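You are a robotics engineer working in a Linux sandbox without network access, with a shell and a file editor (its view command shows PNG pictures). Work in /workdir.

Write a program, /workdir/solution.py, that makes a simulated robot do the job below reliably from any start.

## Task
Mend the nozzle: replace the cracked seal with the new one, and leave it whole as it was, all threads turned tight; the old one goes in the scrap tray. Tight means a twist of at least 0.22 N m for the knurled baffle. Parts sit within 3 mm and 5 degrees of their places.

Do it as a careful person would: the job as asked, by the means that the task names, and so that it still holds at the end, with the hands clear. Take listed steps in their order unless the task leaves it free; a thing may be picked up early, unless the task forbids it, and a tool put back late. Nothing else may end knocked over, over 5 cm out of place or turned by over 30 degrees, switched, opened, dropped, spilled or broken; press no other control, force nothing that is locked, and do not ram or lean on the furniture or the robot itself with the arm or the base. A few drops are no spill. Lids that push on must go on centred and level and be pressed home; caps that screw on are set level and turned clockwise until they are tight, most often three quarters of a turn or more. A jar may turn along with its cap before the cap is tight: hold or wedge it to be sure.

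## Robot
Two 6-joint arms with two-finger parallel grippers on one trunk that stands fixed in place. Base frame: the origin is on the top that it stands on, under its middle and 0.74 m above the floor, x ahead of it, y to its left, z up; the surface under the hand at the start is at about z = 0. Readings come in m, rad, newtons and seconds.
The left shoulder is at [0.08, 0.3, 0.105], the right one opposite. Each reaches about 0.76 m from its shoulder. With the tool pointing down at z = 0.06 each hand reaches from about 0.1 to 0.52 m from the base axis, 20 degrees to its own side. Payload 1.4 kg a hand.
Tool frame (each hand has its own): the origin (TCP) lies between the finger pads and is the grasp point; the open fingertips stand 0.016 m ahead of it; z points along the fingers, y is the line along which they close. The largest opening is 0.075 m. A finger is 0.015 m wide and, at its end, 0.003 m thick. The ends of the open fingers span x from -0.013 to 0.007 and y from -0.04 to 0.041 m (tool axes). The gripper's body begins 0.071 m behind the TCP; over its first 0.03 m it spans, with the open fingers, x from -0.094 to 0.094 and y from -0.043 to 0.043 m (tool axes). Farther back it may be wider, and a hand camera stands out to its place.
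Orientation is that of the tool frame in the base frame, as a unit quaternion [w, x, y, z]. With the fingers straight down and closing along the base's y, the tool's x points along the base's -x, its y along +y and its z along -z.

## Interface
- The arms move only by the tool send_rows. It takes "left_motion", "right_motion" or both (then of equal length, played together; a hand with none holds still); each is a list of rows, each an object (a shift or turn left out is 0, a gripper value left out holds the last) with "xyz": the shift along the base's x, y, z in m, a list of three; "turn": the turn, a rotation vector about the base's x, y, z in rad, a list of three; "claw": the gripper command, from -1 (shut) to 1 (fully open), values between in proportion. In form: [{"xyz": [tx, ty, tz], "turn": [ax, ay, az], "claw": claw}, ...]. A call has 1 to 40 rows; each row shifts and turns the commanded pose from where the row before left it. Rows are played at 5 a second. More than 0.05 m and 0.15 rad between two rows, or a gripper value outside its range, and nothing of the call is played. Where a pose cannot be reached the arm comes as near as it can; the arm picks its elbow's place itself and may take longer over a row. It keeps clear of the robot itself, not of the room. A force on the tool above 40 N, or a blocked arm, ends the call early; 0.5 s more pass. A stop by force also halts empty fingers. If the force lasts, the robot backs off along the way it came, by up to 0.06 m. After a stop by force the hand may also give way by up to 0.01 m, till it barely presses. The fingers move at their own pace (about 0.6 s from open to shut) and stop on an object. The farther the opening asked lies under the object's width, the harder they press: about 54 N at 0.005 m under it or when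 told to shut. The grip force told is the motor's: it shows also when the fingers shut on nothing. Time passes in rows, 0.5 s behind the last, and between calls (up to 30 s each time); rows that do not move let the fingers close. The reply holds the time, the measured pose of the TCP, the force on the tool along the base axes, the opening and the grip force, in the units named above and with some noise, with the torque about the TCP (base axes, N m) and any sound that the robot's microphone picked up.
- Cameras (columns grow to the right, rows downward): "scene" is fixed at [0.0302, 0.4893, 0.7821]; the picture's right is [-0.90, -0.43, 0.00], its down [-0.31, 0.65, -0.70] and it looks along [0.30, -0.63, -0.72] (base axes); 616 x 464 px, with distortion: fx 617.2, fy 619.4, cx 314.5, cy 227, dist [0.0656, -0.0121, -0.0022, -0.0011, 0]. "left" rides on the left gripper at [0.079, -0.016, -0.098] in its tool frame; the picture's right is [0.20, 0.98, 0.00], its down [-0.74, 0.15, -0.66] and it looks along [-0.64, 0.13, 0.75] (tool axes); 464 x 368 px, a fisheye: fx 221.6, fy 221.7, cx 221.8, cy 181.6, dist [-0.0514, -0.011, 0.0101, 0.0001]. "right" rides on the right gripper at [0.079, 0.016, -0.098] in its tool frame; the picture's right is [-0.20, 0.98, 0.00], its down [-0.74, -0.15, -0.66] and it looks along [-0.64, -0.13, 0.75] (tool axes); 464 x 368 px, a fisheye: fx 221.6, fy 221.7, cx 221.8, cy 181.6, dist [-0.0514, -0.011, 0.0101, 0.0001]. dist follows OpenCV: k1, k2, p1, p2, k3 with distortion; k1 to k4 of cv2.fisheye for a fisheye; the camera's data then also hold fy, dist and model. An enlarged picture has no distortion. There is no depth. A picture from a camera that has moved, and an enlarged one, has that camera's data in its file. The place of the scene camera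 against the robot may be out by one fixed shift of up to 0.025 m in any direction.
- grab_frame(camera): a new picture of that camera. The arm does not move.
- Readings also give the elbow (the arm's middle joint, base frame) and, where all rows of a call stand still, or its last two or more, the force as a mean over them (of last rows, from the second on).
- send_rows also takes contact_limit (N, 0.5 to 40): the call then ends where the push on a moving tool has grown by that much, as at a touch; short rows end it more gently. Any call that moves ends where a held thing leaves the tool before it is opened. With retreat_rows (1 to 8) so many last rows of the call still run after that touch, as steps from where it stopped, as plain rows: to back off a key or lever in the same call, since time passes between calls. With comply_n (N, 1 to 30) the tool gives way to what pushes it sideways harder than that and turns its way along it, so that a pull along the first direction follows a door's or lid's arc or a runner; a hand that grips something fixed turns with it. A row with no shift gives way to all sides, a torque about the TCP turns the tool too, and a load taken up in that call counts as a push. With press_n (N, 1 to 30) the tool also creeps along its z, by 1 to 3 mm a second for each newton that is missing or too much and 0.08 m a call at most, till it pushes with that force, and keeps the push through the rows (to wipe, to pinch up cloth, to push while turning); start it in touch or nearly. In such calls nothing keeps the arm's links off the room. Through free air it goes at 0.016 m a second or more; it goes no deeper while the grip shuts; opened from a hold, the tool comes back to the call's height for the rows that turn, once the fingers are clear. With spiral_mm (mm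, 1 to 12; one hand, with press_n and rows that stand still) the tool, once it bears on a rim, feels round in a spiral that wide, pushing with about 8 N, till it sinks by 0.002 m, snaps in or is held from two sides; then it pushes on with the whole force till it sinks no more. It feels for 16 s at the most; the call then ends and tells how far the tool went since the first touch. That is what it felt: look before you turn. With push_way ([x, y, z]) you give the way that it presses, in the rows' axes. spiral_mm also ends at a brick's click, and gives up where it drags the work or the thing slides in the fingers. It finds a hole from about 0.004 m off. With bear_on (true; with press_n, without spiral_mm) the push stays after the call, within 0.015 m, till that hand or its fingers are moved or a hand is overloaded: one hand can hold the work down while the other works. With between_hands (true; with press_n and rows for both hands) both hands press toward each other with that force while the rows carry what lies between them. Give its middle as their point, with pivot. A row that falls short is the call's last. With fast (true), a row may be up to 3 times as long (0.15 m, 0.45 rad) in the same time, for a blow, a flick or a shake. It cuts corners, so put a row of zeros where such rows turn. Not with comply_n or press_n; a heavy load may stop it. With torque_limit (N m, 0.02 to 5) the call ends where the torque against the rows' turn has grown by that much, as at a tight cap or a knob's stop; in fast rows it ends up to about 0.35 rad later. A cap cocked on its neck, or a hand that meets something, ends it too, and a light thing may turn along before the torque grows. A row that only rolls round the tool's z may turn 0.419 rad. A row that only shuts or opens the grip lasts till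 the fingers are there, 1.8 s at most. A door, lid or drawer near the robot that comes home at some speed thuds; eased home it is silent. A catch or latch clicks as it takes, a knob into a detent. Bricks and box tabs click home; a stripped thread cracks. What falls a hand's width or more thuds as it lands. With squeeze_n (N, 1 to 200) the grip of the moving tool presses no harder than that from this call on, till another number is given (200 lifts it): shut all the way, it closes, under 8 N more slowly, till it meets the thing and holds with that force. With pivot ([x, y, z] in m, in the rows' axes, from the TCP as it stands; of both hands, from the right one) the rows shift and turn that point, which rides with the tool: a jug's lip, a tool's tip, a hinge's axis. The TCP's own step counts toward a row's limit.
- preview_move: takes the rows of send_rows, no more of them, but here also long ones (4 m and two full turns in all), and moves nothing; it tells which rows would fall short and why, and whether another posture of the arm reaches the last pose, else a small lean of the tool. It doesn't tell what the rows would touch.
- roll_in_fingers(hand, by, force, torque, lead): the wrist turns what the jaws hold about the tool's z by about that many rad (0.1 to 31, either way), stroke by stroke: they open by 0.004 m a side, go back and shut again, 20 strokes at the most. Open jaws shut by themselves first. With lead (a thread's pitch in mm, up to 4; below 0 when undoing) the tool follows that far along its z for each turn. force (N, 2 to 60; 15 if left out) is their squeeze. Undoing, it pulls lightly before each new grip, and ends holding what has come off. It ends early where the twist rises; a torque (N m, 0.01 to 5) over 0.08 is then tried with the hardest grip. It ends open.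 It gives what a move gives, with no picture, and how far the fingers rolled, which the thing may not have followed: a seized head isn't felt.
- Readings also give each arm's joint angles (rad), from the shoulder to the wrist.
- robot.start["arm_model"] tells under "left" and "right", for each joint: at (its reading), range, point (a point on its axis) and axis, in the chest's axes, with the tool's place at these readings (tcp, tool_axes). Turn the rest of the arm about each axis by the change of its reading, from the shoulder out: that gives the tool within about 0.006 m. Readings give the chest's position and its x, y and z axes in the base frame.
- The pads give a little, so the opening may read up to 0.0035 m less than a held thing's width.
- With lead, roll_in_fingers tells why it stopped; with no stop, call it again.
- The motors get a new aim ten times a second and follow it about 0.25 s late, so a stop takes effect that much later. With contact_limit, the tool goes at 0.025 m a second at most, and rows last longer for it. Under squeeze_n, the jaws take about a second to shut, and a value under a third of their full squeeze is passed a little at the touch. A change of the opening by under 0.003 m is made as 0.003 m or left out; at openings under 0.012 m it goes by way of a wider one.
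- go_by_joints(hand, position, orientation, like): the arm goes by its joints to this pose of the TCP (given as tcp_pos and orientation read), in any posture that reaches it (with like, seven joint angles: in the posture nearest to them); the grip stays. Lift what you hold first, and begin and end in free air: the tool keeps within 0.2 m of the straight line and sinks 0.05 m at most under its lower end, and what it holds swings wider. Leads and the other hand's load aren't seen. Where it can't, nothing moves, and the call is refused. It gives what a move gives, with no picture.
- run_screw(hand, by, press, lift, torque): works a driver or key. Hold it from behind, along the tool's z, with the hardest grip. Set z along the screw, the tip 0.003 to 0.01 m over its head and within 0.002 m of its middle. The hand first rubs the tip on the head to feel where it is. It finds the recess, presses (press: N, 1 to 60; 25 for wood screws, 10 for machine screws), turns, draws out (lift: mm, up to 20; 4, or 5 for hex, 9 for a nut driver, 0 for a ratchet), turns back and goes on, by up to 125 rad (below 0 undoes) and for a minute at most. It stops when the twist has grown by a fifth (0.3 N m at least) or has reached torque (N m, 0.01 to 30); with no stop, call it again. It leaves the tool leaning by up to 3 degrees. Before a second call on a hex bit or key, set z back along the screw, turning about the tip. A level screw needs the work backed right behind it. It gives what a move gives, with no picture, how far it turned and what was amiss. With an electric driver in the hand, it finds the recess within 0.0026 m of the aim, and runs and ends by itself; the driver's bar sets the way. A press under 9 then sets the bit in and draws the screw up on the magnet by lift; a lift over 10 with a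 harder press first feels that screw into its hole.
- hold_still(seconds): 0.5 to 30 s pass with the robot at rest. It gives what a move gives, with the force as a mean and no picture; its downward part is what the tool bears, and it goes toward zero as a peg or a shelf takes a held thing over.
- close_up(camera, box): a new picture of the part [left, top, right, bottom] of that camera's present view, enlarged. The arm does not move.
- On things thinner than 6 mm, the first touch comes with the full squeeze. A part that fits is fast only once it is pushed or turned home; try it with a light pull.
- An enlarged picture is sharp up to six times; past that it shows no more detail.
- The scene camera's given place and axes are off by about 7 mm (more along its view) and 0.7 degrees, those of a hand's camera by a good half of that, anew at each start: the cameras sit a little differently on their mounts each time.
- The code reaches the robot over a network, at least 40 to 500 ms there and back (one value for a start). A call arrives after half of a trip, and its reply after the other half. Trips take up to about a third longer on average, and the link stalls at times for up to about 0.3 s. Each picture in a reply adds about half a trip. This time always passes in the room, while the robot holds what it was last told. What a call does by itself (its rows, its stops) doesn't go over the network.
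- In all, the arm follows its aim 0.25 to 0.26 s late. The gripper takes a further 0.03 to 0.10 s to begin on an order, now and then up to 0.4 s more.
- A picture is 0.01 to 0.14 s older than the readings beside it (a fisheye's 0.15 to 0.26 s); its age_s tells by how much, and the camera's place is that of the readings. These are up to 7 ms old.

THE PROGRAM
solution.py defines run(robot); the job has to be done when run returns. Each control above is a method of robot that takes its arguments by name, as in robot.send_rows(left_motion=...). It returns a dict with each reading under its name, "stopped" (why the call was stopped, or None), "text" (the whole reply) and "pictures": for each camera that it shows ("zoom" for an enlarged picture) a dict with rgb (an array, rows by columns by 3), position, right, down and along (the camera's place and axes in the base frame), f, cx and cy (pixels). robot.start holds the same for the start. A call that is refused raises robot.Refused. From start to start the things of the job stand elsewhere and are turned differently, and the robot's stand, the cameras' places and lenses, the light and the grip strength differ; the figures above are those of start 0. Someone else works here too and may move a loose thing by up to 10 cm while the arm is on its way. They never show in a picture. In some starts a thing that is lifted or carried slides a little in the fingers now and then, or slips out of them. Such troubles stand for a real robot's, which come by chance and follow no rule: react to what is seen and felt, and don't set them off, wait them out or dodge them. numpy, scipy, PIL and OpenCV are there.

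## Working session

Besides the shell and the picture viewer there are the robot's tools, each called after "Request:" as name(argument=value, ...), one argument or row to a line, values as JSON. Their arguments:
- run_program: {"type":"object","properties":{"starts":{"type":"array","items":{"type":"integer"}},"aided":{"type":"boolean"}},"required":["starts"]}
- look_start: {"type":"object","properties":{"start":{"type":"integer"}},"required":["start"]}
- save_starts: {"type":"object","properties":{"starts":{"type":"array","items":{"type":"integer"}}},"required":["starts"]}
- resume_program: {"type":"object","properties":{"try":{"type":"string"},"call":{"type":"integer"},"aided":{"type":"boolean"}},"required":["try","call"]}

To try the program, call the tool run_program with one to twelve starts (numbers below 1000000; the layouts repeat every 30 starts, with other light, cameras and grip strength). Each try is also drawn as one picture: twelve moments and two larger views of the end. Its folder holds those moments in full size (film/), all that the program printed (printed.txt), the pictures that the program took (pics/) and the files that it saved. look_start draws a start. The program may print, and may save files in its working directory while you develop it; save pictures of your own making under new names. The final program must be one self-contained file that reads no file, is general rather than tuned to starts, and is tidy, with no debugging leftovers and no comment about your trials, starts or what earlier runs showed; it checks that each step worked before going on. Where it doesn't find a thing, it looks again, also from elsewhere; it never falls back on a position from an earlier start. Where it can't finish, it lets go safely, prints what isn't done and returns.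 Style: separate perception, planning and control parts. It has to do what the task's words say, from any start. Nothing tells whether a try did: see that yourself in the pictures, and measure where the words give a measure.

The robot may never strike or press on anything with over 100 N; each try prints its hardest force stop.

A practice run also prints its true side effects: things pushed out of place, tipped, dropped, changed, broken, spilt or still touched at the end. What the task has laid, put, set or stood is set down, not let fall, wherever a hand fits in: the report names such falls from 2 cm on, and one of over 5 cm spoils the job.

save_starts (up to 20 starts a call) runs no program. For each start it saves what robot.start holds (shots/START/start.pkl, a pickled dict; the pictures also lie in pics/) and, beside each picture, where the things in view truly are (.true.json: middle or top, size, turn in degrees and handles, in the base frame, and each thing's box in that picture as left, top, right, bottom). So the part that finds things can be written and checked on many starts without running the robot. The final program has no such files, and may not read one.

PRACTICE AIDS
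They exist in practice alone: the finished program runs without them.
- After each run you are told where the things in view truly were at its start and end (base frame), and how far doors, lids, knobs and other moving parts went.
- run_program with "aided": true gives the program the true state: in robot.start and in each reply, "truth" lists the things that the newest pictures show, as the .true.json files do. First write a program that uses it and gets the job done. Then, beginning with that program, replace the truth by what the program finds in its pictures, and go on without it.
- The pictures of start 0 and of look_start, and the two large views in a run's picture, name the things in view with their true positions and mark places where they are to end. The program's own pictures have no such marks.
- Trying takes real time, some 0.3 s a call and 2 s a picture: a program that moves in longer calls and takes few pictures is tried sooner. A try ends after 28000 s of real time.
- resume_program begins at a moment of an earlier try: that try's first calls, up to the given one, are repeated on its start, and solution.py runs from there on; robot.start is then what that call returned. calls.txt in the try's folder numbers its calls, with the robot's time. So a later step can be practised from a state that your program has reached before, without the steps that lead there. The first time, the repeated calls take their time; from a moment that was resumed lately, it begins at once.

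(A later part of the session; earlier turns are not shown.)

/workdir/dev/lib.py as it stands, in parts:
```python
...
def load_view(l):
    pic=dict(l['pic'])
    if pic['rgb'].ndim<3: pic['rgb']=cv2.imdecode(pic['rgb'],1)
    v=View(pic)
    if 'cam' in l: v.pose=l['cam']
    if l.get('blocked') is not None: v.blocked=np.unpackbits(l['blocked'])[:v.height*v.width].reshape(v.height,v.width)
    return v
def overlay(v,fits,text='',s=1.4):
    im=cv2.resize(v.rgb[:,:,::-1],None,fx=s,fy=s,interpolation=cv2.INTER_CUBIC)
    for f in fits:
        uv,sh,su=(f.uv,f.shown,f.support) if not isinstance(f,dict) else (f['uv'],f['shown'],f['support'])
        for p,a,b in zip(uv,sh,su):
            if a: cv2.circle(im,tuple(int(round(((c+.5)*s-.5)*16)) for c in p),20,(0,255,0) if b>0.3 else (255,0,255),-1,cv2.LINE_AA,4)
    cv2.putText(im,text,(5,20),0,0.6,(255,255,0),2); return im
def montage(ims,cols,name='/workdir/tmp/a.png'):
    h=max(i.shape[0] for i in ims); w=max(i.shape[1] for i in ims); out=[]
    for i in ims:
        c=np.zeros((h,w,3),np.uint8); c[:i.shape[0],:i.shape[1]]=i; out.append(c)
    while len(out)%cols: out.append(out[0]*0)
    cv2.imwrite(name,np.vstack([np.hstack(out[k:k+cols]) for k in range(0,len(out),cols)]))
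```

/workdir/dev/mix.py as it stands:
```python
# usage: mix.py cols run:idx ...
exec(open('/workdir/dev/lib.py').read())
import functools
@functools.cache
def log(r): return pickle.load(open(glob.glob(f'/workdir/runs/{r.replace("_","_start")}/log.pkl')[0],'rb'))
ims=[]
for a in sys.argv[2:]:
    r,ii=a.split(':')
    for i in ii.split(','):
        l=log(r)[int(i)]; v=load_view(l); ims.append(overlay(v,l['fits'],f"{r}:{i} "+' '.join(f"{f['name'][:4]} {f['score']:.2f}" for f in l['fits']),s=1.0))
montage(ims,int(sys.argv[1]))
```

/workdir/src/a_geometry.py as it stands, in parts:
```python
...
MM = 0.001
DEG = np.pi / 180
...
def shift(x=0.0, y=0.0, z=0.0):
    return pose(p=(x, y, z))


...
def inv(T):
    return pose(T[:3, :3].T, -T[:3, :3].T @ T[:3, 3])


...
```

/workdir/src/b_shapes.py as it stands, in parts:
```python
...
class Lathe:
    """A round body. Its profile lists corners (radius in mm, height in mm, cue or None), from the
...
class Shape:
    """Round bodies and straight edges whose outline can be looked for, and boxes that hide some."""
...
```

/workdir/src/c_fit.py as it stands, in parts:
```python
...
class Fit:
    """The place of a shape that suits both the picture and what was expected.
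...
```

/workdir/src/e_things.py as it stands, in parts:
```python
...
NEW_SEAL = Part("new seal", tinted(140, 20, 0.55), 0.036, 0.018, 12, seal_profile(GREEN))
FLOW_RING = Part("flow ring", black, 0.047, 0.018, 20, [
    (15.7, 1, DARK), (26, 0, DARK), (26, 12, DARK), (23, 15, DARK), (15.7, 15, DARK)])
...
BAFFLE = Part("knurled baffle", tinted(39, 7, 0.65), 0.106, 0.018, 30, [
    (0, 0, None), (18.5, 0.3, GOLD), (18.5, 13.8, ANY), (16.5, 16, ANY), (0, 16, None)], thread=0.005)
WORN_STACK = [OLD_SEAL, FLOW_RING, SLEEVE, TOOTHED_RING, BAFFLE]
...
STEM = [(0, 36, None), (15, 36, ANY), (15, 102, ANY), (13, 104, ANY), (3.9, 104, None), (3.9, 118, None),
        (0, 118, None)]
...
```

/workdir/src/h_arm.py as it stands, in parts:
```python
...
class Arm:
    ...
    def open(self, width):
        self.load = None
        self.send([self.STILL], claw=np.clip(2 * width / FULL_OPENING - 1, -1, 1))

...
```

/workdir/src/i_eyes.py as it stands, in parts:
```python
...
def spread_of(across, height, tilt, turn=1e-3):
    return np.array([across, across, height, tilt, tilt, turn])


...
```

View /workdir/start0/pics/000_scene.png

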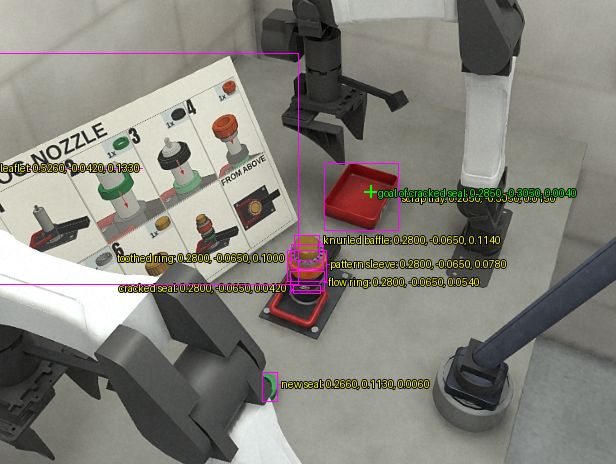

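```bash
cd /workdir && git add -A >/dev/null 2>&1; git commit -qm "first draft" 2>&1 | tail -2; ls runs; ls runs/014_start0; cut -c1-220 runs/014_start0/dev.txt | head -120
```

```text
bash: line 87: git: command not found
003_start29
004_start29
005_start10
005_start16
005_start3
006_start10
006_start29
006_start3
007_start10
007_start29
007_start3
008_start16
009_start0
009_start12
009_start17
009_start21
009_start24
009_start28
010_start29
011_start3
012_start0
012_start10
012_start14
012_start15
012_start17
012_start18
012_start2
012_start21
012_start24
012_start28
013_start0
013_start10
013_start28
013_start3
014_start0
014_start10
014_start17
014_start28
014_start3
014_start8
015_start10
015_start17
calls.txt
dev.txt
film
film.png
log.pkl
pics
printed.txt
solution.py
[  3    2.0]    fit #1 fingers 0.98 [ 259.4 -235.5  186. ] tilt[7.3 2.8] yaw -164 
[  3    2.0]    fit #0 nozzle 0.79 [295.6 -57.2   4.8] tilt[-4.5 -0.7] yaw -90 
[  5    6.2]    fit #2 nozzle 0.75 [279.7 -60.    0.3] tilt[-0.  -0.7] yaw -90 
[  7   10.0]    fit #3 nozzle 0.76 [281.8 -61.4  -0.2] tilt[-0.2 -0.5] yaw -90 
[  9   15.9]    fit #4 nozzle 0.74 [281.4 -62.7   0.6] tilt[-0.1 -0.4] yaw -90 
[ 11   20.2]    fit #5 nozzle 0.86 [282.7 -62.9   0.5] tilt[-0.2 -0.3] yaw -90 
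[ 13   23.8]    fit #6 nozzle 0.73 [282.4 -64.4  -0.5] tilt[-0.1 -0.2] yaw -90 
[ 19   37.1] == find scrap tray
[ 21   42.2]    fit #10 scrap tray 0.75 [ 282.8 -307.1   -2.4] tilt[0.  0.1] yaw 90 true[ 285. -305.    0.] yaw -90.0 tilt 0
[ 21   42.2] == find new seal
[ 23   50.1]    fit #11 new seal 0.82 [266.1 111.8   0.9] tilt[ 0.2 -0.1] yaw 63 true[266. 113.   0.] yaw -42.0 tilt 0
[ 23   50.1]    dq [-0.01  0.35  0.47  4.43 -0.33  0.05] nozzle [282.1 -64.9  -0.5] tilt[0. 0.] yaw -90 true[280. -65.  47.] yaw -90.0 tilt 0 leaflet [439.6 -15.4  -0.5] tilt[0. 0.] yaw -19 true[526. -42.   0.] yaw -109.
[ 23   50.1] == put_aside knurled baffle
[ 23   50.1] == take_off knurled baffle
[ 26   54.5]    fit #12 nozzle 0.77 [281.3 -65.   -0. ] tilt[-0. -0.] yaw -90 
[ 26   54.5]    fit #12 knurled baffle 0.84 [281.2 -65.  106. ] tilt[0.2 0. ] yaw -90 true[280. -65. 106.] yaw -90.0 tilt 0
[ 28   56.1]    fit #13 nozzle 0.75 [281.4 -63.   -0. ] tilt[-0.1 -0.2] yaw -90 
[ 29   58.4] short -1.9 p[281.5 -63.  122.1] tilt[-0.1 -0.2] yaw 47.3 f[2.6 2.2 0.4] tq[-0.02  0.05  0.08] gap 55.1 gf 0.1
[ 29   58.4] == unscrew knurled baffle
[ 32   64.0] grip       p[281.5 -62.6 124.1] tilt[0.5 0.1] yaw -62.3 f[0.5 1.5 0.2] tq[-0.06  0.16  0.1 ] gap 36.4 gf 26.2
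[ 33   71.0] stroke     p[  1.   -0.9 126.2] tilt[-0.  -0.3] yaw 153.7 f[2.2 0.3 0. ] tq[ 0.42 -0.11 -0.05] gap 36.4 gf 26.3
[ 40   82.0] grip       p[280.7 -62.  124.7] tilt[-0.1  0.3] yaw -61.9 f[-1.5 -0.1  1.1] tq[-0.01 -0.11 -0.07] gap 36.4 gf 27.2
[ 41   88.9] stroke     p[  1.5  -1.3 126.1] tilt[0.9 0.5] yaw 154.9 f[1.6 0.5 1.7] tq[ 0.22 -0.08 -0.08] gap 36.4 gf 26.3
[ 48  100.0] grip       p[280.9 -62.3 126. ] tilt[0.1 0.2] yaw -61.9 f[-1.2 -1.7 -0.2] tq[ 0.04  0.09 -0.07] gap 35.7 gf 26.7
[ 49  107.0] stroke     p[  0.7  -0.8 127.4] tilt[ 0.9 -0.1] yaw 154.4 f[1.5 1.9 4.3] tq[ 0.44 -0.14 -0.12] gap 35.7 gf 27.1
[ 55  116.9] grip       p[282.5 -63.5 126.4] tilt[0.4 0.2] yaw -62.3 f[-4.4 -2.2 -0.2] tq[ 0.08 -0.3  -0.04] gap 36.0 gf 26.6
[ 56  123.8] stroke     p[ -0.1  -0.3 128.1] tilt[ 0.7 -0.4] yaw 154.3 f[1.7 1.7 5.3] tq[ 0.16 -0.1  -0.09] gap 35.7 gf 30.2
[ 63  134.9] grip       p[281.7 -63.3 126.5] tilt[0.2 0.4] yaw -62.3 f[2.7 2.9 1.4] tq[-0.06  0.02 -0.05] gap 36.4 gf 27.1
[ 64  141.8] stroke     p[  1.1  -1.3 128.3] tilt[0.6 0.3] yaw 155.0 f[0.8 1.4 0.3] tq[ 0.26 -0.19 -0.13] gap 36.4 gf 26.1
[ 71  152.8] grip       p[281.6 -62.7 127.5] tilt[0.1 0.7] yaw -61.9 f[1.5 1.6 0.1] tq[-0.2   0.25  0.02] gap 36.4 gf 25.7
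[ 72  159.7] stroke     p[  1.   -0.7 129.5] tilt[ 0.5 -0.9] yaw 154.6 f[-0.6 -1.7 -2.1] tq[ 0.45 -0.22 -0.04] gap 36.7 gf 26.2
[ 73  160.9]    stop send_rows {'fast': False, 'contact_limit': 10} stopped in row 3 (right hand): the force on the tool changed by as much as was asked; the  z 0.136 f [0.1, -2.9, 0.5] gap 0.0367
[ 73  160.9] pull       p[  1.2  -0.7 129.6] tilt[ 0.5 -1.2] yaw 154.9 f[ 0.1 -2.9  0.5] tq[ 0.26 -0.14  0.01] gap 36.7 gf 26.3 stopped in row 3 (right hand): the force on the tool changed by as much as was asked; the co
[ 81  173.0] grip       p[280.7 -62.  128.8] tilt[-0.2  0.1] yaw -62.1 f[ 0.7  1.3 -0.1] tq[ 0.1  -0.07  0.01] gap 36.4 gf 26.3
[ 82  179.9] stroke     p[  1.3  -1.1 130.4] tilt[0.9 0.4] yaw 154.6 f[2.2 3.8 6.1] tq[ 0.05  0.1  -0.09] gap 36.0 gf 32.3
[ 83  181.4] pull       p[  1.   -0.7 135. ] tilt[0.9 0.4] yaw 155.1 f[-2.9 -4.7 -4.2] tq[ 0.04 -0.02 -0.08] gap 36.0 gf 32.1
[ 85  182.6]    fit #14 knurled baffle 0.86 [281.6 -64.9 126.6] tilt[-0.5  0.5] yaw 156 true[278. -65. 125.] yaw -17.0 tilt 0
[ 85  182.6]    held [  0.4   0.2 -18.1] tilt[ 0.4 -0.8] yaw 0
[ 85  182.6] == set_down knurled baffle
[ 88  192.1] short 3.0  p[166.2 -62.2  19.6] tilt[ 0.8 -0. ] yaw 65.9 f[ 1.1  2.1 12.5] tq[-0.14  0.19  0.  ] gap 36.0 gf 31.4
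[ 91  195.7]    fit #15 knurled baffle 0.75 [165.9 -62.    2.5] tilt[ 0.1 -0.2] yaw 66 true[167. -63.   0.] yaw -106.0 tilt 0
[ 91  195.7] == put_aside toothed ring
[ 91  195.7] == take_off toothed ring
[ 94  199.6]    fit #16 nozzle 0.78 [281.5 -63.4   0.2] tilt[ 0.  -0.3] yaw -90 
[ 94  199.6]    fit #16 toothed ring 0.75 [282.1 -63.4  91.7] tilt[ 0.2 -0.1] yaw -90 true[280. -65.  94.] yaw -90.0 tilt 0
[ 96  201.2]    fit #17 nozzle 0.38 [280.3 -61.3   0.4] tilt[ 0.2 -0.5] yaw -90 
[ 96  201.2] !! take_off the nozzle cannot be made out
[ 96  201.2] !! put_aside the nozzle cannot be made out
[ 96  201.2] == recover toothed ring
[ 98  204.5] == put_aside toothed ring
[ 98  204.5] == take_off toothed ring
[101  206.8]    fit #18 nozzle 0.77 [281.7 -64.6  -0.2] tilt[ 0.1 -0.2] yaw -90 
[101  206.8]    fit #18 toothed ring 0.84 [281.8 -64.9  93.7] tilt[ 0.2 -0. ] yaw -90 true[280. -65.  94.] yaw -90.0 tilt 0
[103  208.3]    fit #19 nozzle 0.78 [281.5 -64.    0.5] tilt[-0.  -0.3] yaw -90 
[104  210.1] short 0.8  p[281.5 -64.8 113.3] tilt[-0.1  0.4] yaw 46.6 f[4.1 4.7 1.4] tq[-0.07 -0.04 -0.03] gap 66.3 gf 0.2
[108  216.0] grip       p[281.7 -64.7 112.1] tilt[0.  0.4] yaw 46.8 f[-0.6 -2.3 -0.6] tq[0.   0.02 0.02] gap 46.6 gf 16.2
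[110  218.1]    fit #20 toothed ring 0.86 [282.7 -62.4 127.6] tilt[-0.4 -0.8] yaw 47 true[282. -63. 127.] yaw -90.0 tilt 1
[110  218.1]    held [ -0.1   0.  -17.7] tilt[ 0.4 -0. ] yaw 0
[110  218.1] == set_down toothed ring
[113  226.4] short 3.4  p[168.3  24.   19.7] tilt[-0.1  0.3] yaw 71.2 f[-0.8 -1.4  7.7] tq[-0.04  0.02  0.  ] gap 46.2 gf 15.9
[116  230.0]    fit #21 toothed ring 0.80 [167.   24.4   2.9] tilt[ 0.1 -0.4] yaw 71 true[168.  22.   0.] yaw -65.0 tilt 0
[116  230.0] == put_aside pattern sleeve
[116  230.0] == take_off pattern sleeve
[119  235.8]    fit #22 nozzle 0.79 [281.3 -63.4  -0.5] tilt[ 0.  -0.3] yaw -90 
[119  235.8]    fit #22 pattern sleeve 0.96 [281.3 -63.8  61.1] tilt[0.5 0. ] yaw -90 true[280. -65.  62.] yaw -90.0 tilt 0
[121  237.4]    fit #23 nozzle 0.75 [280.7 -62.7  -0.4] tilt[ 0.  -0.3] yaw -90 
[122  240.2] short -0.9 p[279.8 -63.8  86.7] tilt[-0.3  0.3] yaw 46.9 f[0.9 3.4 1.5] tq[-0.07  0.   -0.01] gap 75.1 gf 0.1
[124  243.9] grip       p[281.2 -60.9  88. ] tilt[0.3 0.7] yaw 46.9 f[-0.4 -2.5 -0.2] tq[-0.02 -0.01  0.01] gap 54.7 gf 16.3
[126  246.8]    fit #24 pattern sleeve 0.72 [280.  -62.2 124.3] tilt[-0.4 -0.7] yaw 47 true[279. -64. 124.] yaw -89.0 tilt 1
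[126  246.8]    held [ -2.7  -0.  -26.3] tilt[0.5 0.1] yaw 0
[126  246.8] == set_down pattern sleeve
[129  254.6] short 1.0  p[ 169.6 -167.    25.9] tilt[0.2 0.4] yaw 50.6 f[-1.  -2.1  4.8] tq[ 0.03 -0.05 -0.03] gap 54.7 gf 16.0
[132  258.1]    fit #25 pattern sleeve 0.97 [ 168.  -169.5   -0. ] tilt[0.2 0.1] yaw 51 true[ 168. -170.    0.] yaw -86.0 tilt 0
[132  258.1] == put_aside flow ring
[132  258.1] == take_off flow ring
[135  262.5]    fit #26 nozzle 0.69 [282.1 -64.6  -0.2] tilt[-0.  -0.2] yaw -90 
[135  262.5]    fit #26 flow ring 0.60 [282.3 -64.6  46.4] tilt[ 0.  -0.2] yaw -90 true[280. -65.  47.] yaw -90.0 tilt 0
[137  265.0]    fit #27 nozzle 0.68 [281.5 -64.2  -0.5] tilt[ 0.  -0.1] yaw -90 
[138  267.0] short 0.5  p[281.8 -63.5  65. ] tilt[-0.1  0.2] yaw 46.8 f[0.9 1.4 0.6] tq[0.01 0.06 0.01] gap 69.0 gf 0.0
[143  273.8] grip       p[280.8 -63.3  64.6] tilt[0.3 0.6] yaw 46.9 f[1.4 1.4 0.5] tq[0.02 0.01 0.01] gap 50.0 gf 15.9
[145  277.1]    fit #28 flow ring 0.92 [283.3 -61.8 127.6] tilt[-0.6 -0.9] yaw 47 true[283. -63. 127.] yaw -89.0 tilt 1
[145  277.1]    held [ -0.1   0.  -16.7] tilt[0.3 0.1] yaw -0
[145  277.1] == set_down flow ring
[148  285.6]    stop send_rows {'fast': False, 'contact_limit': 12} stopped in row 9 (right hand): the force on the tool changed by as much as was asked; the  z 0.0201 f [0.5, -0.4, 1.3] gap 0.05
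[149  286.7] short 2.9  p[  83.3 -108.8   18.1] tilt[-0.2 -0. ] yaw 52.6 f[ 1.1  4.7 12. ] tq[-0.26  0.01 -0.03] gap 50.0 gf 16.5
[152  290.2]    fit #29 flow ring 0.66 [  83.5 -108.7    2.1] tilt[ 0.1 -0.3] yaw 53 true[  84. -111.    0.] yaw -83.0 tilt 0
[152  290.2] == scrap cracked seal
[152  290.2] == visit scrap tray
[154  296.4]    fit #30 scrap tray 0.71 [ 283.4 -307.6   -2.2] tilt[-0.2  0.1] yaw 90 true[ 285. -305.    0.] yaw -90.0 tilt 0
[154  296.4] == take_off cracked seal
[157  302.0]    fit #31 nozzle 0.76 [281.7 -64.1  -0.1] tilt[-0.  -0.1] yaw -90 
[157  302.0]    fit #31 cracked seal 0.78 [281.7 -64.3  37.3] tilt[-0.  -0.3] yaw -90 true[280. -65.  36.] yaw -90.0 tilt 0
[159  304.4]    fit #32 nozzle 0.83 [281.6 -65.1  -0.6] tilt[-0.1  0. ] yaw -90 
[160  306.3] short 1.3  p[281.8 -63.8  56.1] tilt[-0.  -0.1] yaw 46.8 f[ 0.5 -0.9  2.6] tq[-0.02  0.08  0.04] gap 62.9 gf 0.1
[162  310.2] grip       p[281.2 -64.5  54.5] tilt[-0.1  0.7] yaw 46.5 f[2.6 3.6 7.3] tq[-0.14  0.16 -0.03] gap 43.2 gf 12.3
[164  313.5]    fit #33 cracked seal 0.91 [281.7 -64.9 122.8] tilt[-0.7 -0.2] yaw 47 true[281. -66. 123.] yaw -89.0 tilt 0
[164  313.5]    held [ -0.5  -0.  -18.3] tilt[0.2 0.3] yaw 0
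[164  313.5] == set_down cracked seal
[167  321.8] short 2.5  p[ 283.9 -308.6   21.1] tilt[0.4 0.2] yaw -0.1 f[1.3 1.6 5.2] tq[-0.08  0.15 -0.04] gap 43.2 gf 12.4
[170  325.3]    fit #34 cracked seal 0.37 [ 283.6 -308.3    2.2] tilt[0.1 0.2] yaw -0 true[ 285. -308.    4.] yaw -135.0 tilt 0
[170  325.3] !! set_down the cracked seal is not where it was set down
[170  325.3] !! scrap the cracked seal is not where it was set down
[170  325.3] == recover cracked seal
[172  330.8] == scrap cracked seal
[172  330.8] == visit scrap tray
[174  332.2]    fit #35 scrap tray 0.71 [ 283.2 -307.8   -2.2] tilt[-0.3  0.2] yaw 90 true[ 285. -305.    0.] yaw -90.0 tilt 0
[174  332.2] == pick_up cracked seal
[175  333.4] == visit cracked seal
[176  333.4] == find cracked seal
[178  335.1]    fit #37 cracked seal 0.38 [ 284.6 -310.7    1.3] tilt[-0.   0.2] yaw -3 true[ 285. -308.    4.] yaw -135.0 tilt 0
[182  340.9]    fit #39 cracked seal 0.38 [ 284.7 -310.3    1.1] tilt[0.  0.2] yaw -2 true[ 285. -308.    4.] yaw -135.0 tilt 0
[186  351.1]    fit #41 cracked seal 0.38 [ 285.  -310.1    1.1] tilt[-0.   0.2] yaw -1 true[ 285. -308.    4.] yaw -135.0 tilt 0
[190  358.0]    fit #43 cracked seal 0.38 [ 284.9 -309.6    0.9] tilt[0.  0.2] yaw -3 true[ 285. -308.    4.] yaw -135.0 tilt 0
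[194  366.4]    fit #45 cracked seal 0.38 [ 285.6 -310.     1.1] tilt[-0.   0.2] yaw -2 true[ 285. -308.    4.] yaw -135.0 tilt 0
[198  371.2]    fit #47 cracked seal 0.38 [ 285.4 -308.9    1.1] tilt[-0.   0.2] yaw -3 true[ 285. -308.    4.] yaw -135.0 tilt 0
[202  382.4]    fit #49 cracked seal 0.38 [ 285.  -310.     1.4] tilt[-0.   0.2] yaw 1 true[ 285. -308.    4.] yaw -135.0 tilt 0
[206  391.1]    fit #51 cracked seal 0.38 [ 285.2 -310.5    0.7] tilt[0.  0.2] yaw -3 true[ 285. -308.    4.] yaw -135.0 tilt 0
[212  403.6]    fit #54 cracked seal 0.37 [ 283.7 -308.9    0.8] tilt[0.  0.2] yaw -3 true[ 285. -308.    4.] yaw -135.0 tilt 0
[218  421.9] !! find the cracked seal was not found
[218  421.9] !! visit the cracked seal was not found
```

```bash
cd /workdir && mkdir -p bak && cp -r src bak/src_v1 && python3 dev/mix.py 3 014_0:17,26,28,29,34,31 && ls tmp | head -80; cat runs/014_start0/printed.txt | head -40; grep -n "flow ring\|cracked" runs/014_start{3,8,28}/dev.txt | grep fit | cut -c1-200 | head -60
```

```text
D.pkl
F.pkl
a.png
a1.png
a2.png
a3.png
a4.png
arm1.pkl
arm1.py
arm2.py
c1.py
c2.py
c3.py
c4.py
c5.py
cal1.pkl
cal1.py
cal2.py
f11.png
f4.png
fin.py
fin2.py
h1.py
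k1.pkl
k1.py
k2.py
k3.py
k4.py
l.pkl
l1.py
l2.py
m0.png
m1.png
m2.png
m2.py
m3.png
m4.png
mlog.py
mont.py
q1.py
q2.py
q3.py
q4.py
r1.py
survey.pkl
tab.py
top.py
tri.py
Trying to take off the toothed ring: the nozzle cannot be made out.
Trying to put the cracked seal in the scrap tray: the cracked seal is not where it was set down.
Trying to put the cracked seal in the scrap tray: the cracked seal was not found.
Trying to put the cracked seal in the scrap tray: the cracked seal was not found.
Trying to put the cracked seal in the scrap tray: the cracked seal was not found.
Trying to put the cracked seal in the scrap tray: the cracked seal was not found.
Trying to put the cracked seal in the scrap tray: the cracked seal was not found.
Trying to put the cracked seal in the scrap tray: the cracked seal was not found.
on.py", line 1256, in scrap
    self.eyes.visit(TRAY)
    ~~~~~~~~~~~~~~~^^^^^^
  File "solution.py", line 1471, in g
    try: return f(self,*a,**k)
                ~^^^^^^^^^^^^^
  File "solution.py", line 1187, in visit
    if self.see(thing, self.bench.places[thing]):
       ~~~~~~~~^^^^^^^^^^^^^^^^^^^^^^^^^^^^^^^^^
  File "solution.py", line 1157, in see
    view = self.arm.look(self.outline_of(thing, guess, margin + 0.005))
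  File "solution.py", line 1465, in g
    r=f(self,*a,**k); after(self,r,*a,**k); return r
  File "solution.py", line 1023, in look
    picture = self.robot.close_up(camera=self.side, box=box)["pictures"]["zoom"]
              ~~~~~~~~~~~~~~~~~~~^^^^^^^^^^^^^^^^^^^^^^^^^^^
  File "solution.py", line 1455, in g
    if CLOCK[1]>LIMIT[0]: raise RuntimeError('dev time limit')
                          ^^^^^^^^^^^^^^^^^^^^^^^^^^^^^^^^^^^^
RuntimeError: dev time limit

calls 451 pics 168 sim 901 cpu 120
runs/014_start3/dev.txt:70:[136  271.1]    fit #29 flow ring 0.40 [ 313.5 -131.6   55.5] tilt[-0.1 -0. ] yaw -45 true[ 315. -131.   47.] yaw -45.0 tilt 0
runs/014_start3/dev.txt:77:[141  275.8]    fit #30 flow ring 0.41 [ 313.  -131.6   44.8] tilt[0.3 0.1] yaw -45 true[ 315. -131.   47.] yaw -45.0 tilt 0
runs/014_start3/dev.txt:84:[146  280.7]    fit #31 flow ring 0.39 [ 313.2 -131.3   52.8] tilt[ 0.1 -0. ] yaw -45 true[ 315. -131.   47.] yaw -45.0 tilt 0
runs/014_start3/dev.txt:91:[151  285.4]    fit #32 flow ring 0.38 [ 313.5 -131.7   46.1] tilt[0.1 0. ] yaw -45 true[ 315. -131.   47.] yaw -45.0 tilt 0
runs/014_start3/dev.txt:98:[156  290.3]    fit #33 flow ring 0.37 [ 313.4 -131.7   56.9] tilt[-0. -0.] yaw -45 true[ 315. -131.   47.] yaw -45.0 tilt 0
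runs/014_start3/dev.txt:105:[161  295.1]    fit #34 flow ring 0.42 [ 313.3 -130.7   44.5] tilt[0.3 0. ] yaw -45 true[ 315. -131.   47.] yaw -45.0 tilt 0
runs/014_start3/dev.txt:112:[166  299.9]    fit #35 flow ring 0.42 [ 313.1 -131.7   46.6] tilt[ 0.1 -0. ] yaw -45 true[ 315. -131.   47.] yaw -45.0 tilt 0
runs/014_start3/dev.txt:119:[171  304.9]    fit #36 flow ring 0.39 [ 313.6 -131.5   46.5] tilt[ 0.1 -0.1] yaw -45 true[ 315. -131.   47.] yaw -45.0 tilt 0
runs/014_start8/dev.txt:82:[140  268.1]    fit #28 flow ring 0.55 [234.6 -62.6  55.9] tilt[-0.1 -0.2] yaw -91 true[230. -65.  47.] yaw -90.0 tilt 0
runs/014_start8/dev.txt:86:[150  281.8]    fit #30 flow ring 0.87 [232.4 -63.2 116. ] tilt[0.2 0.2] yaw 54 true[230. -65. 114.] yaw -90.0 tilt 0
runs/014_start8/dev.txt:91:[157  293.4]    fit #31 flow ring 0.63 [ 108.5 -132.2    2. ] tilt[ 0.  -0.3] yaw 74 true[ 107. -136.    0.] yaw -70.0 tilt 0
runs/014_start8/dev.txt:97:[162  304.4]    fit #33 cracked seal 0.73 [233.9 -63.4  38.5] tilt[-0.1 -0.4] yaw -91 true[230. -65.  36.] yaw -90.0 tilt 0
runs/014_start8/dev.txt:101:[172  318.4]    fit #35 cracked seal 0.95 [235.8 -60.7 123.1] tilt[-0.9 -1. ] yaw 54 true[233. -63. 122.] yaw -90.0 tilt 1
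runs/014_start8/dev.txt:105:[178  331.1]    fit #36 cracked seal 0.37 [ 232.2 -307.4    2.5] tilt[0.2 0.3] yaw -1 true[ 233. -307.    4.] yaw -144.0 tilt 0
runs/014_start8/dev.txt:115:[186  340.3]    fit #39 cracked seal 0.37 [ 232.6 -309.1    1.5] tilt[0.  0.2] yaw -3 true[ 233. -307.    4.] yaw -144.0 tilt 0
runs/014_start8/dev.txt:116:[190  346.6]    fit #41 cracked seal 0.37 [ 232.7 -309.     1.5] tilt[-0.1  0.2] yaw -3 true[ 233. -307.    4.] yaw -144.0 tilt 0
runs/014_start8/dev.txt:117:[196  359.3]    fit #44 cracked seal 0.37 [ 232.8 -308.7    1.5] tilt[-0.   0.2] yaw -3 true[ 233. -307.    4.] yaw -144.0 tilt 0
runs/014_start8/dev.txt:118:[200  367.3]    fit #46 cracked seal 0.37 [ 233.  -309.4    1. ] tilt[0.  0.2] yaw -3 true[ 233. -307.    4.] yaw -144.0 tilt 0
runs/014_start8/dev.txt:119:[204  372.2]    fit #48 cracked seal 0.37 [ 233.2 -308.     1.4] tilt[-0.   0.2] yaw -3 true[ 233. -307.    4.] yaw -144.0 tilt 0
runs/014_start8/dev.txt:120:[210  388.4]    fit #51 cracked seal 0.37 [ 233.2 -309.3    1.6] tilt[-0.   0.2] yaw -3 true[ 233. -307.    4.] yaw -144.0 tilt 0
runs/014_start8/dev.txt:132:[228  423.7]    fit #59 cracked seal 0.37 [ 232.6 -310.     1.4] tilt[-0.   0.2] yaw -3 true[ 233. -307.    4.] yaw -144.0 tilt 0
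runs/014_start8/dev.txt:133:[232  430.2]    fit #61 cracked seal 0.37 [ 232.9 -308.5    1.6] tilt[-0.   0.2] yaw -3 true[ 233. -307.    4.] yaw -144.0 tilt 0
runs/014_start8/dev.txt:134:[238  443.5]    fit #64 cracked seal 0.37 [ 232.8 -308.1    1.2] tilt[0.  0.2] yaw -3 true[ 233. -307.    4.] yaw -144.0 tilt 0
runs/014_start8/dev.txt:135:[242  451.2]    fit #66 cracked seal 0.37 [ 233.1 -309.1    1.4] tilt[-0.   0.2] yaw -3 true[ 233. -307.    4.] yaw -144.0 tilt 0
runs/014_start8/dev.txt:136:[246  455.7]    fit #68 cracked seal 0.37 [ 233.  -308.1    1.4] tilt[-0.   0.2] yaw -3 true[ 233. -307.    4.] yaw -144.0 tilt 0
runs/014_start8/dev.txt:137:[252  472.3]    fit #71 cracked seal 0.37 [ 233.  -309.6    1.2] tilt[-0.   0.2] yaw -3 true[ 233. -307.    4.] yaw -144.0 tilt 0
runs/014_start8/dev.txt:149:[270  510.4]    fit #79 cracked seal 0.37 [ 232.5 -309.9    1.5] tilt[-0.   0.2] yaw -3 true[ 233. -307.    4.] yaw -144.0 tilt 0
runs/014_start8/dev.txt:150:[274  516.5]    fit #81 cracked seal 0.37 [ 232.1 -308.6    1.3] tilt[0.  0.2] yaw -3 true[ 233. -307.    4.] yaw -144.0 tilt 0
runs/014_start8/dev.txt:151:[280  529.7]    fit #84 cracked seal 0.37 [ 233.  -308.1    1.4] tilt[-0.   0.2] yaw -3 true[ 233. -307.    4.] yaw -144.0 tilt 0
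runs/014_start8/dev.txt:152:[284  537.2]    fit #86 cracked seal 0.37 [ 233.1 -309.1    1.5] tilt[-0.   0.2] yaw -3 true[ 233. -307.    4.] yaw -144.0 tilt 0
runs/014_start8/dev.txt:153:[288  541.9]    fit #88 cracked seal 0.37 [ 232.8 -308.3    1.3] tilt[0.  0.2] yaw -3 true[ 233. -307.    4.] yaw -144.0 tilt 0
runs/014_start8/dev.txt:154:[294  557.5]    fit #91 cracked seal 0.37 [ 232.8 -309.4    1.3] tilt[-0.   0.2] yaw -3 true[ 233. -307.    4.] yaw -144.0 tilt 0
runs/014_start8/dev.txt:166:[312  593.6]    fit #99 cracked seal 0.37 [ 232.1 -309.7    1.5] tilt[-0.   0.2] yaw -3 true[ 233. -307.    4.] yaw -144.0 tilt 0
runs/014_start8/dev.txt:167:[316  599.6]    fit #101 cracked seal 0.37 [ 232.8 -308.9    1.4] tilt[-0.   0.2] yaw -3 true[ 233. -307.    4.] yaw -144.0 tilt 0
runs/014_start8/dev.txt:168:[322  614.2]    fit #104 cracked seal 0.37 [ 232.8 -308.6    1.4] tilt[-0.   0.2] yaw -3 true[ 233. -307.    4.] yaw -144.0 tilt 0
runs/014_start8/dev.txt:169:[326  622.5]    fit #106 cracked seal 0.37 [ 233.  -309.4    1.1] tilt[0.  0.2] yaw -3 true[ 233. -307.    4.] yaw -144.0 tilt 0
runs/014_start8/dev.txt:170:[330  627.2]    fit #108 cracked seal 0.37 [ 233.  -308.2    1.3] tilt[-0.   0.2] yaw -3 true[ 233. -307.    4.] yaw -144.0 tilt 0
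runs/014_start8/dev.txt:171:[336  643.5]    fit #111 cracked seal 0.37 [ 233.1 -308.8    1.2] tilt[-0.   0.2] yaw -3 true[ 233. -307.    4.] yaw -144.0 tilt 0
runs/014_start8/dev.txt:183:[354  678.3]    fit #119 cracked seal 0.37 [ 232.7 -309.7    1.4] tilt[-0.   0.2] yaw -3 true[ 233. -307.    4.] yaw -144.0 tilt 0
runs/014_start8/dev.txt:184:[358  684.0]    fit #121 cracked seal 0.37 [ 232.7 -308.3    1.7] tilt[-0.   0.2] yaw -3 true[ 233. -307.    4.] yaw -144.0 tilt 0
runs/014_start8/dev.txt:185:[364  697.1]    fit #124 cracked seal 0.37 [ 232.7 -308.4    1.6] tilt[-0.   0.2] yaw -3 true[ 233. -307.    4.] yaw -144.0 tilt 0
runs/014_start8/dev.txt:186:[368  704.9]    fit #126 cracked seal 0.37 [ 233.1 -309.3    1.2] tilt[0.  0.2] yaw -3 true[ 233. -307.    4.] yaw -144.0 tilt 0
runs/014_start8/dev.txt:187:[372  709.4]    fit #128 cracked seal 0.37 [ 233.2 -308.4    1.2] tilt[0.  0.2] yaw -3 true[ 233. -307.    4.] yaw -144.0 tilt 0
runs/014_start8/dev.txt:188:[378  725.0]    fit #131 cracked seal 0.37 [ 233.  -309.1    1.3] tilt[-0.   0.2] yaw -3 true[ 233. -307.    4.] yaw -144.0 tilt 0
runs/014_start8/dev.txt:200:[396  760.8]    fit #139 cracked seal 0.37 [ 232.6 -309.7    1.3] tilt[0.  0.2] yaw -3 true[ 233. -307.    4.] yaw -144.0 tilt 0
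runs/014_start8/dev.txt:201:[400  767.1]    fit #141 cracked seal 0.37 [ 232.8 -308.7    1.5] tilt[-0.   0.2] yaw -3 true[ 233. -307.    4.] yaw -144.0 tilt 0
runs/014_start8/dev.txt:202:[406  780.6]    fit #144 cracked seal 0.37 [ 232.6 -308.2    1.2] tilt[0.  0.2] yaw -3 true[ 233. -307.    4.] yaw -144.0 tilt 0
runs/014_start8/dev.txt:203:[410  788.6]    fit #146 cracked seal 0.37 [ 233.  -308.8    1.6] tilt[-0.1  0.2] yaw -3 true[ 233. -307.    4.] yaw -144.0 tilt 0
runs/014_start8/dev.txt:204:[414  792.8]    fit #148 cracked seal 0.37 [ 233.  -307.9    1.5] tilt[-0.   0.2] yaw -3 true[ 233. -307.    4.] yaw -144.0 tilt 0
runs/014_start8/dev.txt:205:[420  808.8]    fit #151 cracked seal 0.37 [ 233.  -308.5    1.1] tilt[0.  0.2] yaw -3 true[ 233. -307.    4.] yaw -144.0 tilt 0
runs/014_start8/dev.txt:217:[438  844.2]    fit #159 cracked seal 0.37 [ 232.6 -310.     1.5] tilt[-0.   0.2] yaw -3 true[ 233. -307.    4.] yaw -144.0 tilt 0
runs/014_start8/dev.txt:218:[442  850.5]    fit #161 cracked seal 0.37 [ 232.7 -309.2    1.7] tilt[-0.1  0.2] yaw -3 true[ 233. -307.    4.] yaw -144.0 tilt 0
runs/014_start8/dev.txt:219:[448  863.8]    fit #164 cracked seal 0.37 [ 232.4 -308.7    1.4] tilt[0.  0.2] yaw -3 true[ 233. -307.    4.] yaw -144.0 tilt 0
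runs/014_start8/dev.txt:220:[452  871.4]    fit #166 cracked seal 0.37 [ 233.  -308.9    1.2] tilt[-0.   0.2] yaw -3 true[ 233. -307.    4.] yaw -144.0 tilt 0
runs/014_start8/dev.txt:221:[456  876.1]    fit #168 cracked seal 0.37 [ 232.8 -308.1    1.2] tilt[0.  0.2] yaw -3 true[ 233. -307.    4.] yaw -144.0 tilt 0
runs/014_start8/dev.txt:222:[462  892.1]    fit #171 cracked seal 0.37 [ 233.2 -309.     1.4] tilt[-0.1  0.2] yaw -3 true[ 233. -307.    4.] yaw -144.0 tilt 0
runs/014_start28/dev.txt:72:[133  246.5]    fit #24 flow ring 0.43 [ 231.5 -112.1   54.9] tilt[-0.  -0.2] yaw -91 true[ 230. -115.   47.] yaw -90.0 tilt 0
runs/014_start28/dev.txt:79:[138  251.2]    fit #25 flow ring 0.42 [ 231.5 -111.7   54.2] tilt[ 0.  -0.3] yaw -90 true[ 230. -115.   47.] yaw -90.0 tilt 0
runs/014_start28/dev.txt:86:[143  255.9]    fit #26 flow ring 0.42 [ 232.4 -112.8   56.5] tilt[-0.2 -0.2] yaw -91 true[ 230. -115.   47.] yaw -90.0 tilt 0
runs/014_start28/dev.txt:93:[148  260.9]    fit #27 flow ring 0.41 [ 232.2 -113.    46.8] tilt[-0.1 -0.1] yaw -91 true[ 230. -115.   47.] yaw -90.0 tilt 0
```

View /workdir/tmp/a.png

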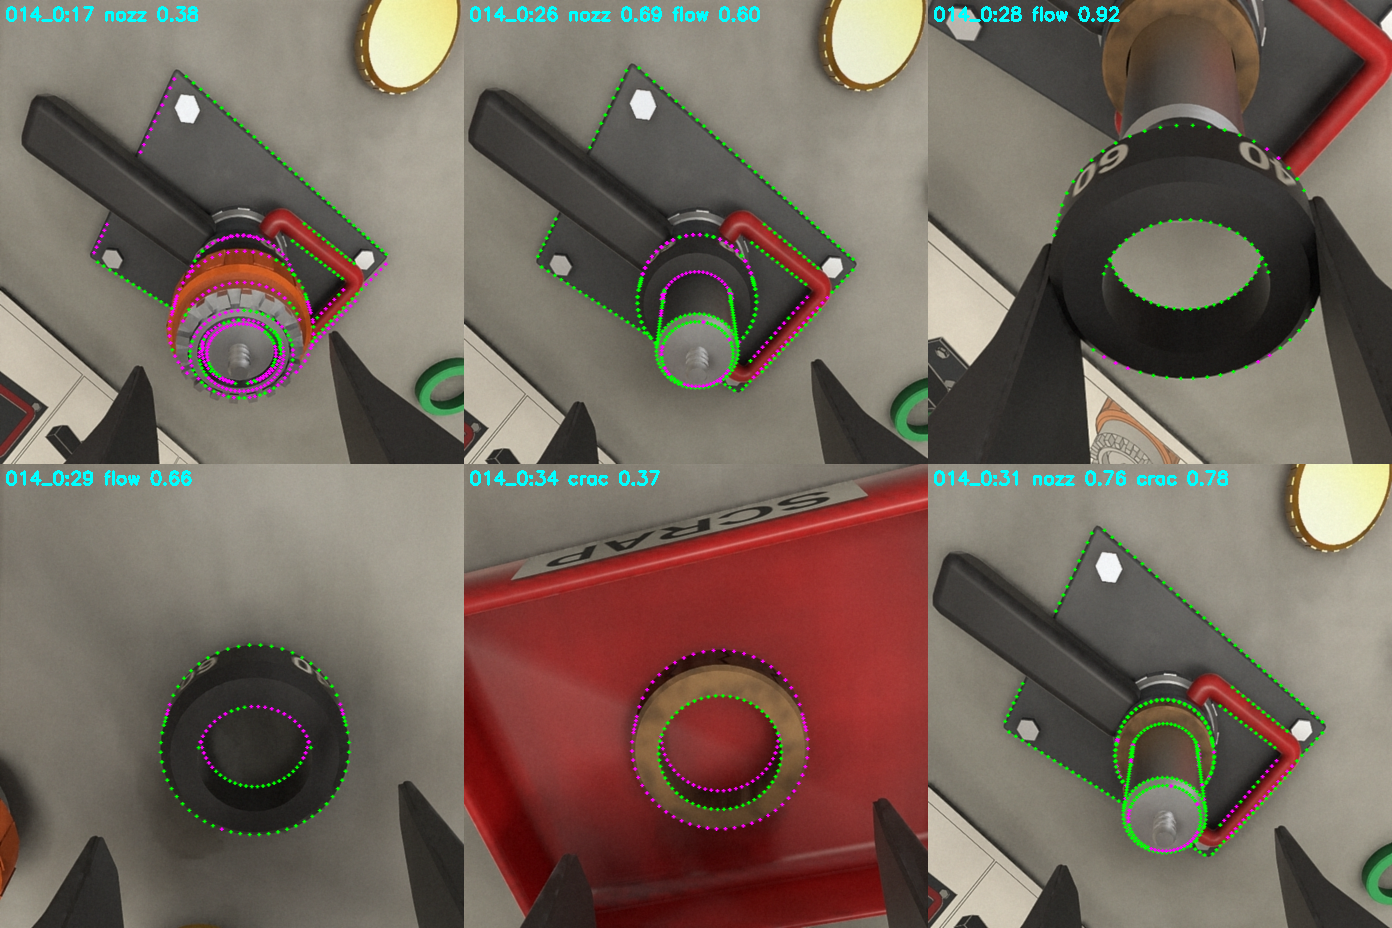

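```bash
cd /workdir && cat > tmp/s1.py <<'E'
exec(open('/workdir/dev/lib.py').read())
ims=[]
for r in ('014_start0','014_start3','014_start8','014_start28','014_start10','014_start17'):
    L=pickle.load(open(f'runs/{r}/log.pkl','rb')); seen={}
    for l in L:
        if 'on_stem' in l['tag'] and len(l['fits'])>1:
            nm=l['fits'][1]['name']; seen[nm]=seen.get(nm,0)+1
            if seen[nm]>1: continue
            v=load_view(l); nz=l['fits'][0]['place']; out=[]
            for part in WORN_STACK+[NEW_SEAL]:
                cover=[(Shape([Lathe(STEM)]), nz)]*(part is not BAFFLE)
                f=Fit(v,part.shape,nz@shift(z=part.seat),spread_of(0.0007,0.0015,0.5*DEG),2*MM,cover=cover)
                out.append(f"{part.name[:5]} {f.score:.2f} {((inv(nz)@f.place)[2,3]-part.seat)*1e3:+.1f}")
                if part is FLOW_RING and nm in('flow ring','cracked seal'): ims.append(overlay(v,[f],f'{r} {f.score:.2f}',s=1))
            print(r[4:],l['n'],f'{nm[:8]:8s}','|'.join(out))
montage(ims[:8],4)
E
python3 tmp/s1.py
```

```text
start0 12 knurled  crack 0.13 +0.7|flow  0.22 -0.2|patte 0.70 +0.2|tooth 0.29 +0.2|knurl 0.84 -0.0|new s 0.02 +0.3
start0 16 toothed  crack 0.14 +1.0|flow  0.25 -0.3|patte 0.69 +0.1|tooth 0.84 -0.1|knurl 0.11 -1.3|new s 0.01 -0.0
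start0 22 pattern  crack 0.16 +0.9|flow  0.17 -0.7|patte 0.96 -0.5|tooth 0.25 +0.7|knurl 0.05 -1.0|new s 0.00 -0.0
start0 26 flow rin crack 0.07 +0.8|flow  0.60 -0.5|patte 0.01 +0.2|tooth 0.21 -1.2|knurl 0.05 -0.9|new s 0.01 -0.0
start0 31 cracked  crack 0.77 +0.8|flow  0.20 +0.7|patte 0.04 +0.2|tooth 0.12 -0.6|knurl 0.07 -1.1|new s 0.00 -0.0
start3 17 knurled  crack 0.16 -0.5|flow  0.22 -0.2|patte 0.59 +0.1|tooth 0.29 -0.0|knurl 0.87 -0.1|new s 0.01 -0.1
start3 21 toothed  crack 0.20 -0.6|flow  0.31 +0.4|patte 0.62 +0.1|tooth 0.86 -0.0|knurl 0.19 +2.0|new s 0.01 +0.0
start3 25 pattern  crack 0.18 -0.6|flow  0.21 -0.0|patte 0.90 -0.5|tooth 0.25 +0.3|knurl 0.11 +0.1|new s 0.00 -0.0
start3 29 flow rin crack 0.16 -0.6|flow  0.37 -0.1|patte 0.00 +0.0|tooth 0.09 -0.7|knurl 0.10 +2.0|new s 0.01 +0.1
start8 16 knurled  crack 0.15 +0.7|flow  0.20 -0.8|patte 0.69 +0.2|tooth 0.34 +0.1|knurl 0.84 -0.0|new s 0.01 -0.0
start8 20 toothed  crack 0.19 +0.6|flow  0.12 +0.2|patte 0.69 +0.3|tooth 0.85 -0.1|knurl 0.11 -1.2|new s 0.02 +0.1
start8 24 pattern  crack 0.16 +0.5|flow  0.10 -1.0|patte 0.95 -0.4|tooth 0.25 -0.0|knurl 0.05 -0.9|new s 0.00 +0.0
start8 28 flow rin crack 0.09 +0.6|flow  0.48 -0.5|patte 0.01 +0.1|tooth 0.15 -2.1|knurl 0.04 -1.0|new s 0.00 +0.0
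start8 33 cracked  crack 0.73 +0.7|flow  0.21 +0.6|patte 0.03 +0.2|tooth 0.10 -2.3|knurl 0.04 -0.4|new s 0.03 +0.2
start28 12 knurled  crack 0.12 -0.3|flow  0.24 -1.1|patte 0.67 +0.1|tooth 0.32 -0.2|knurl 0.89 +0.1|new s 0.02 +0.1
start28 16 toothed  crack 0.15 +0.8|flow  0.16 +0.5|patte 0.70 +0.0|tooth 0.83 -0.0|knurl 0.21 -0.3|new s 0.02 +0.1
start28 20 pattern  crack 0.13 -0.3|flow  0.20 +0.3|patte 0.97 -0.3|tooth 0.21 -0.8|knurl 0.17 -1.8|new s 0.00 -0.0
start28 24 flow rin crack 0.07 -0.3|flow  0.40 -0.2|patte 0.01 +0.1|tooth 0.16 -0.3|knurl 0.15 -2.3|new s 0.00 -0.0
start17 13 knurled  crack 0.15 -0.4|flow  0.14 +0.1|patte 0.66 +0.8|tooth 0.26 +0.2|knurl 0.80 -0.3|new s 0.00 +0.0
start17 17 toothed  crack 0.16 -0.2|flow  0.16 +0.1|patte 0.62 +0.6|tooth 0.71 +0.6|knurl 0.09 -1.0|new s 0.01 +0.0
```

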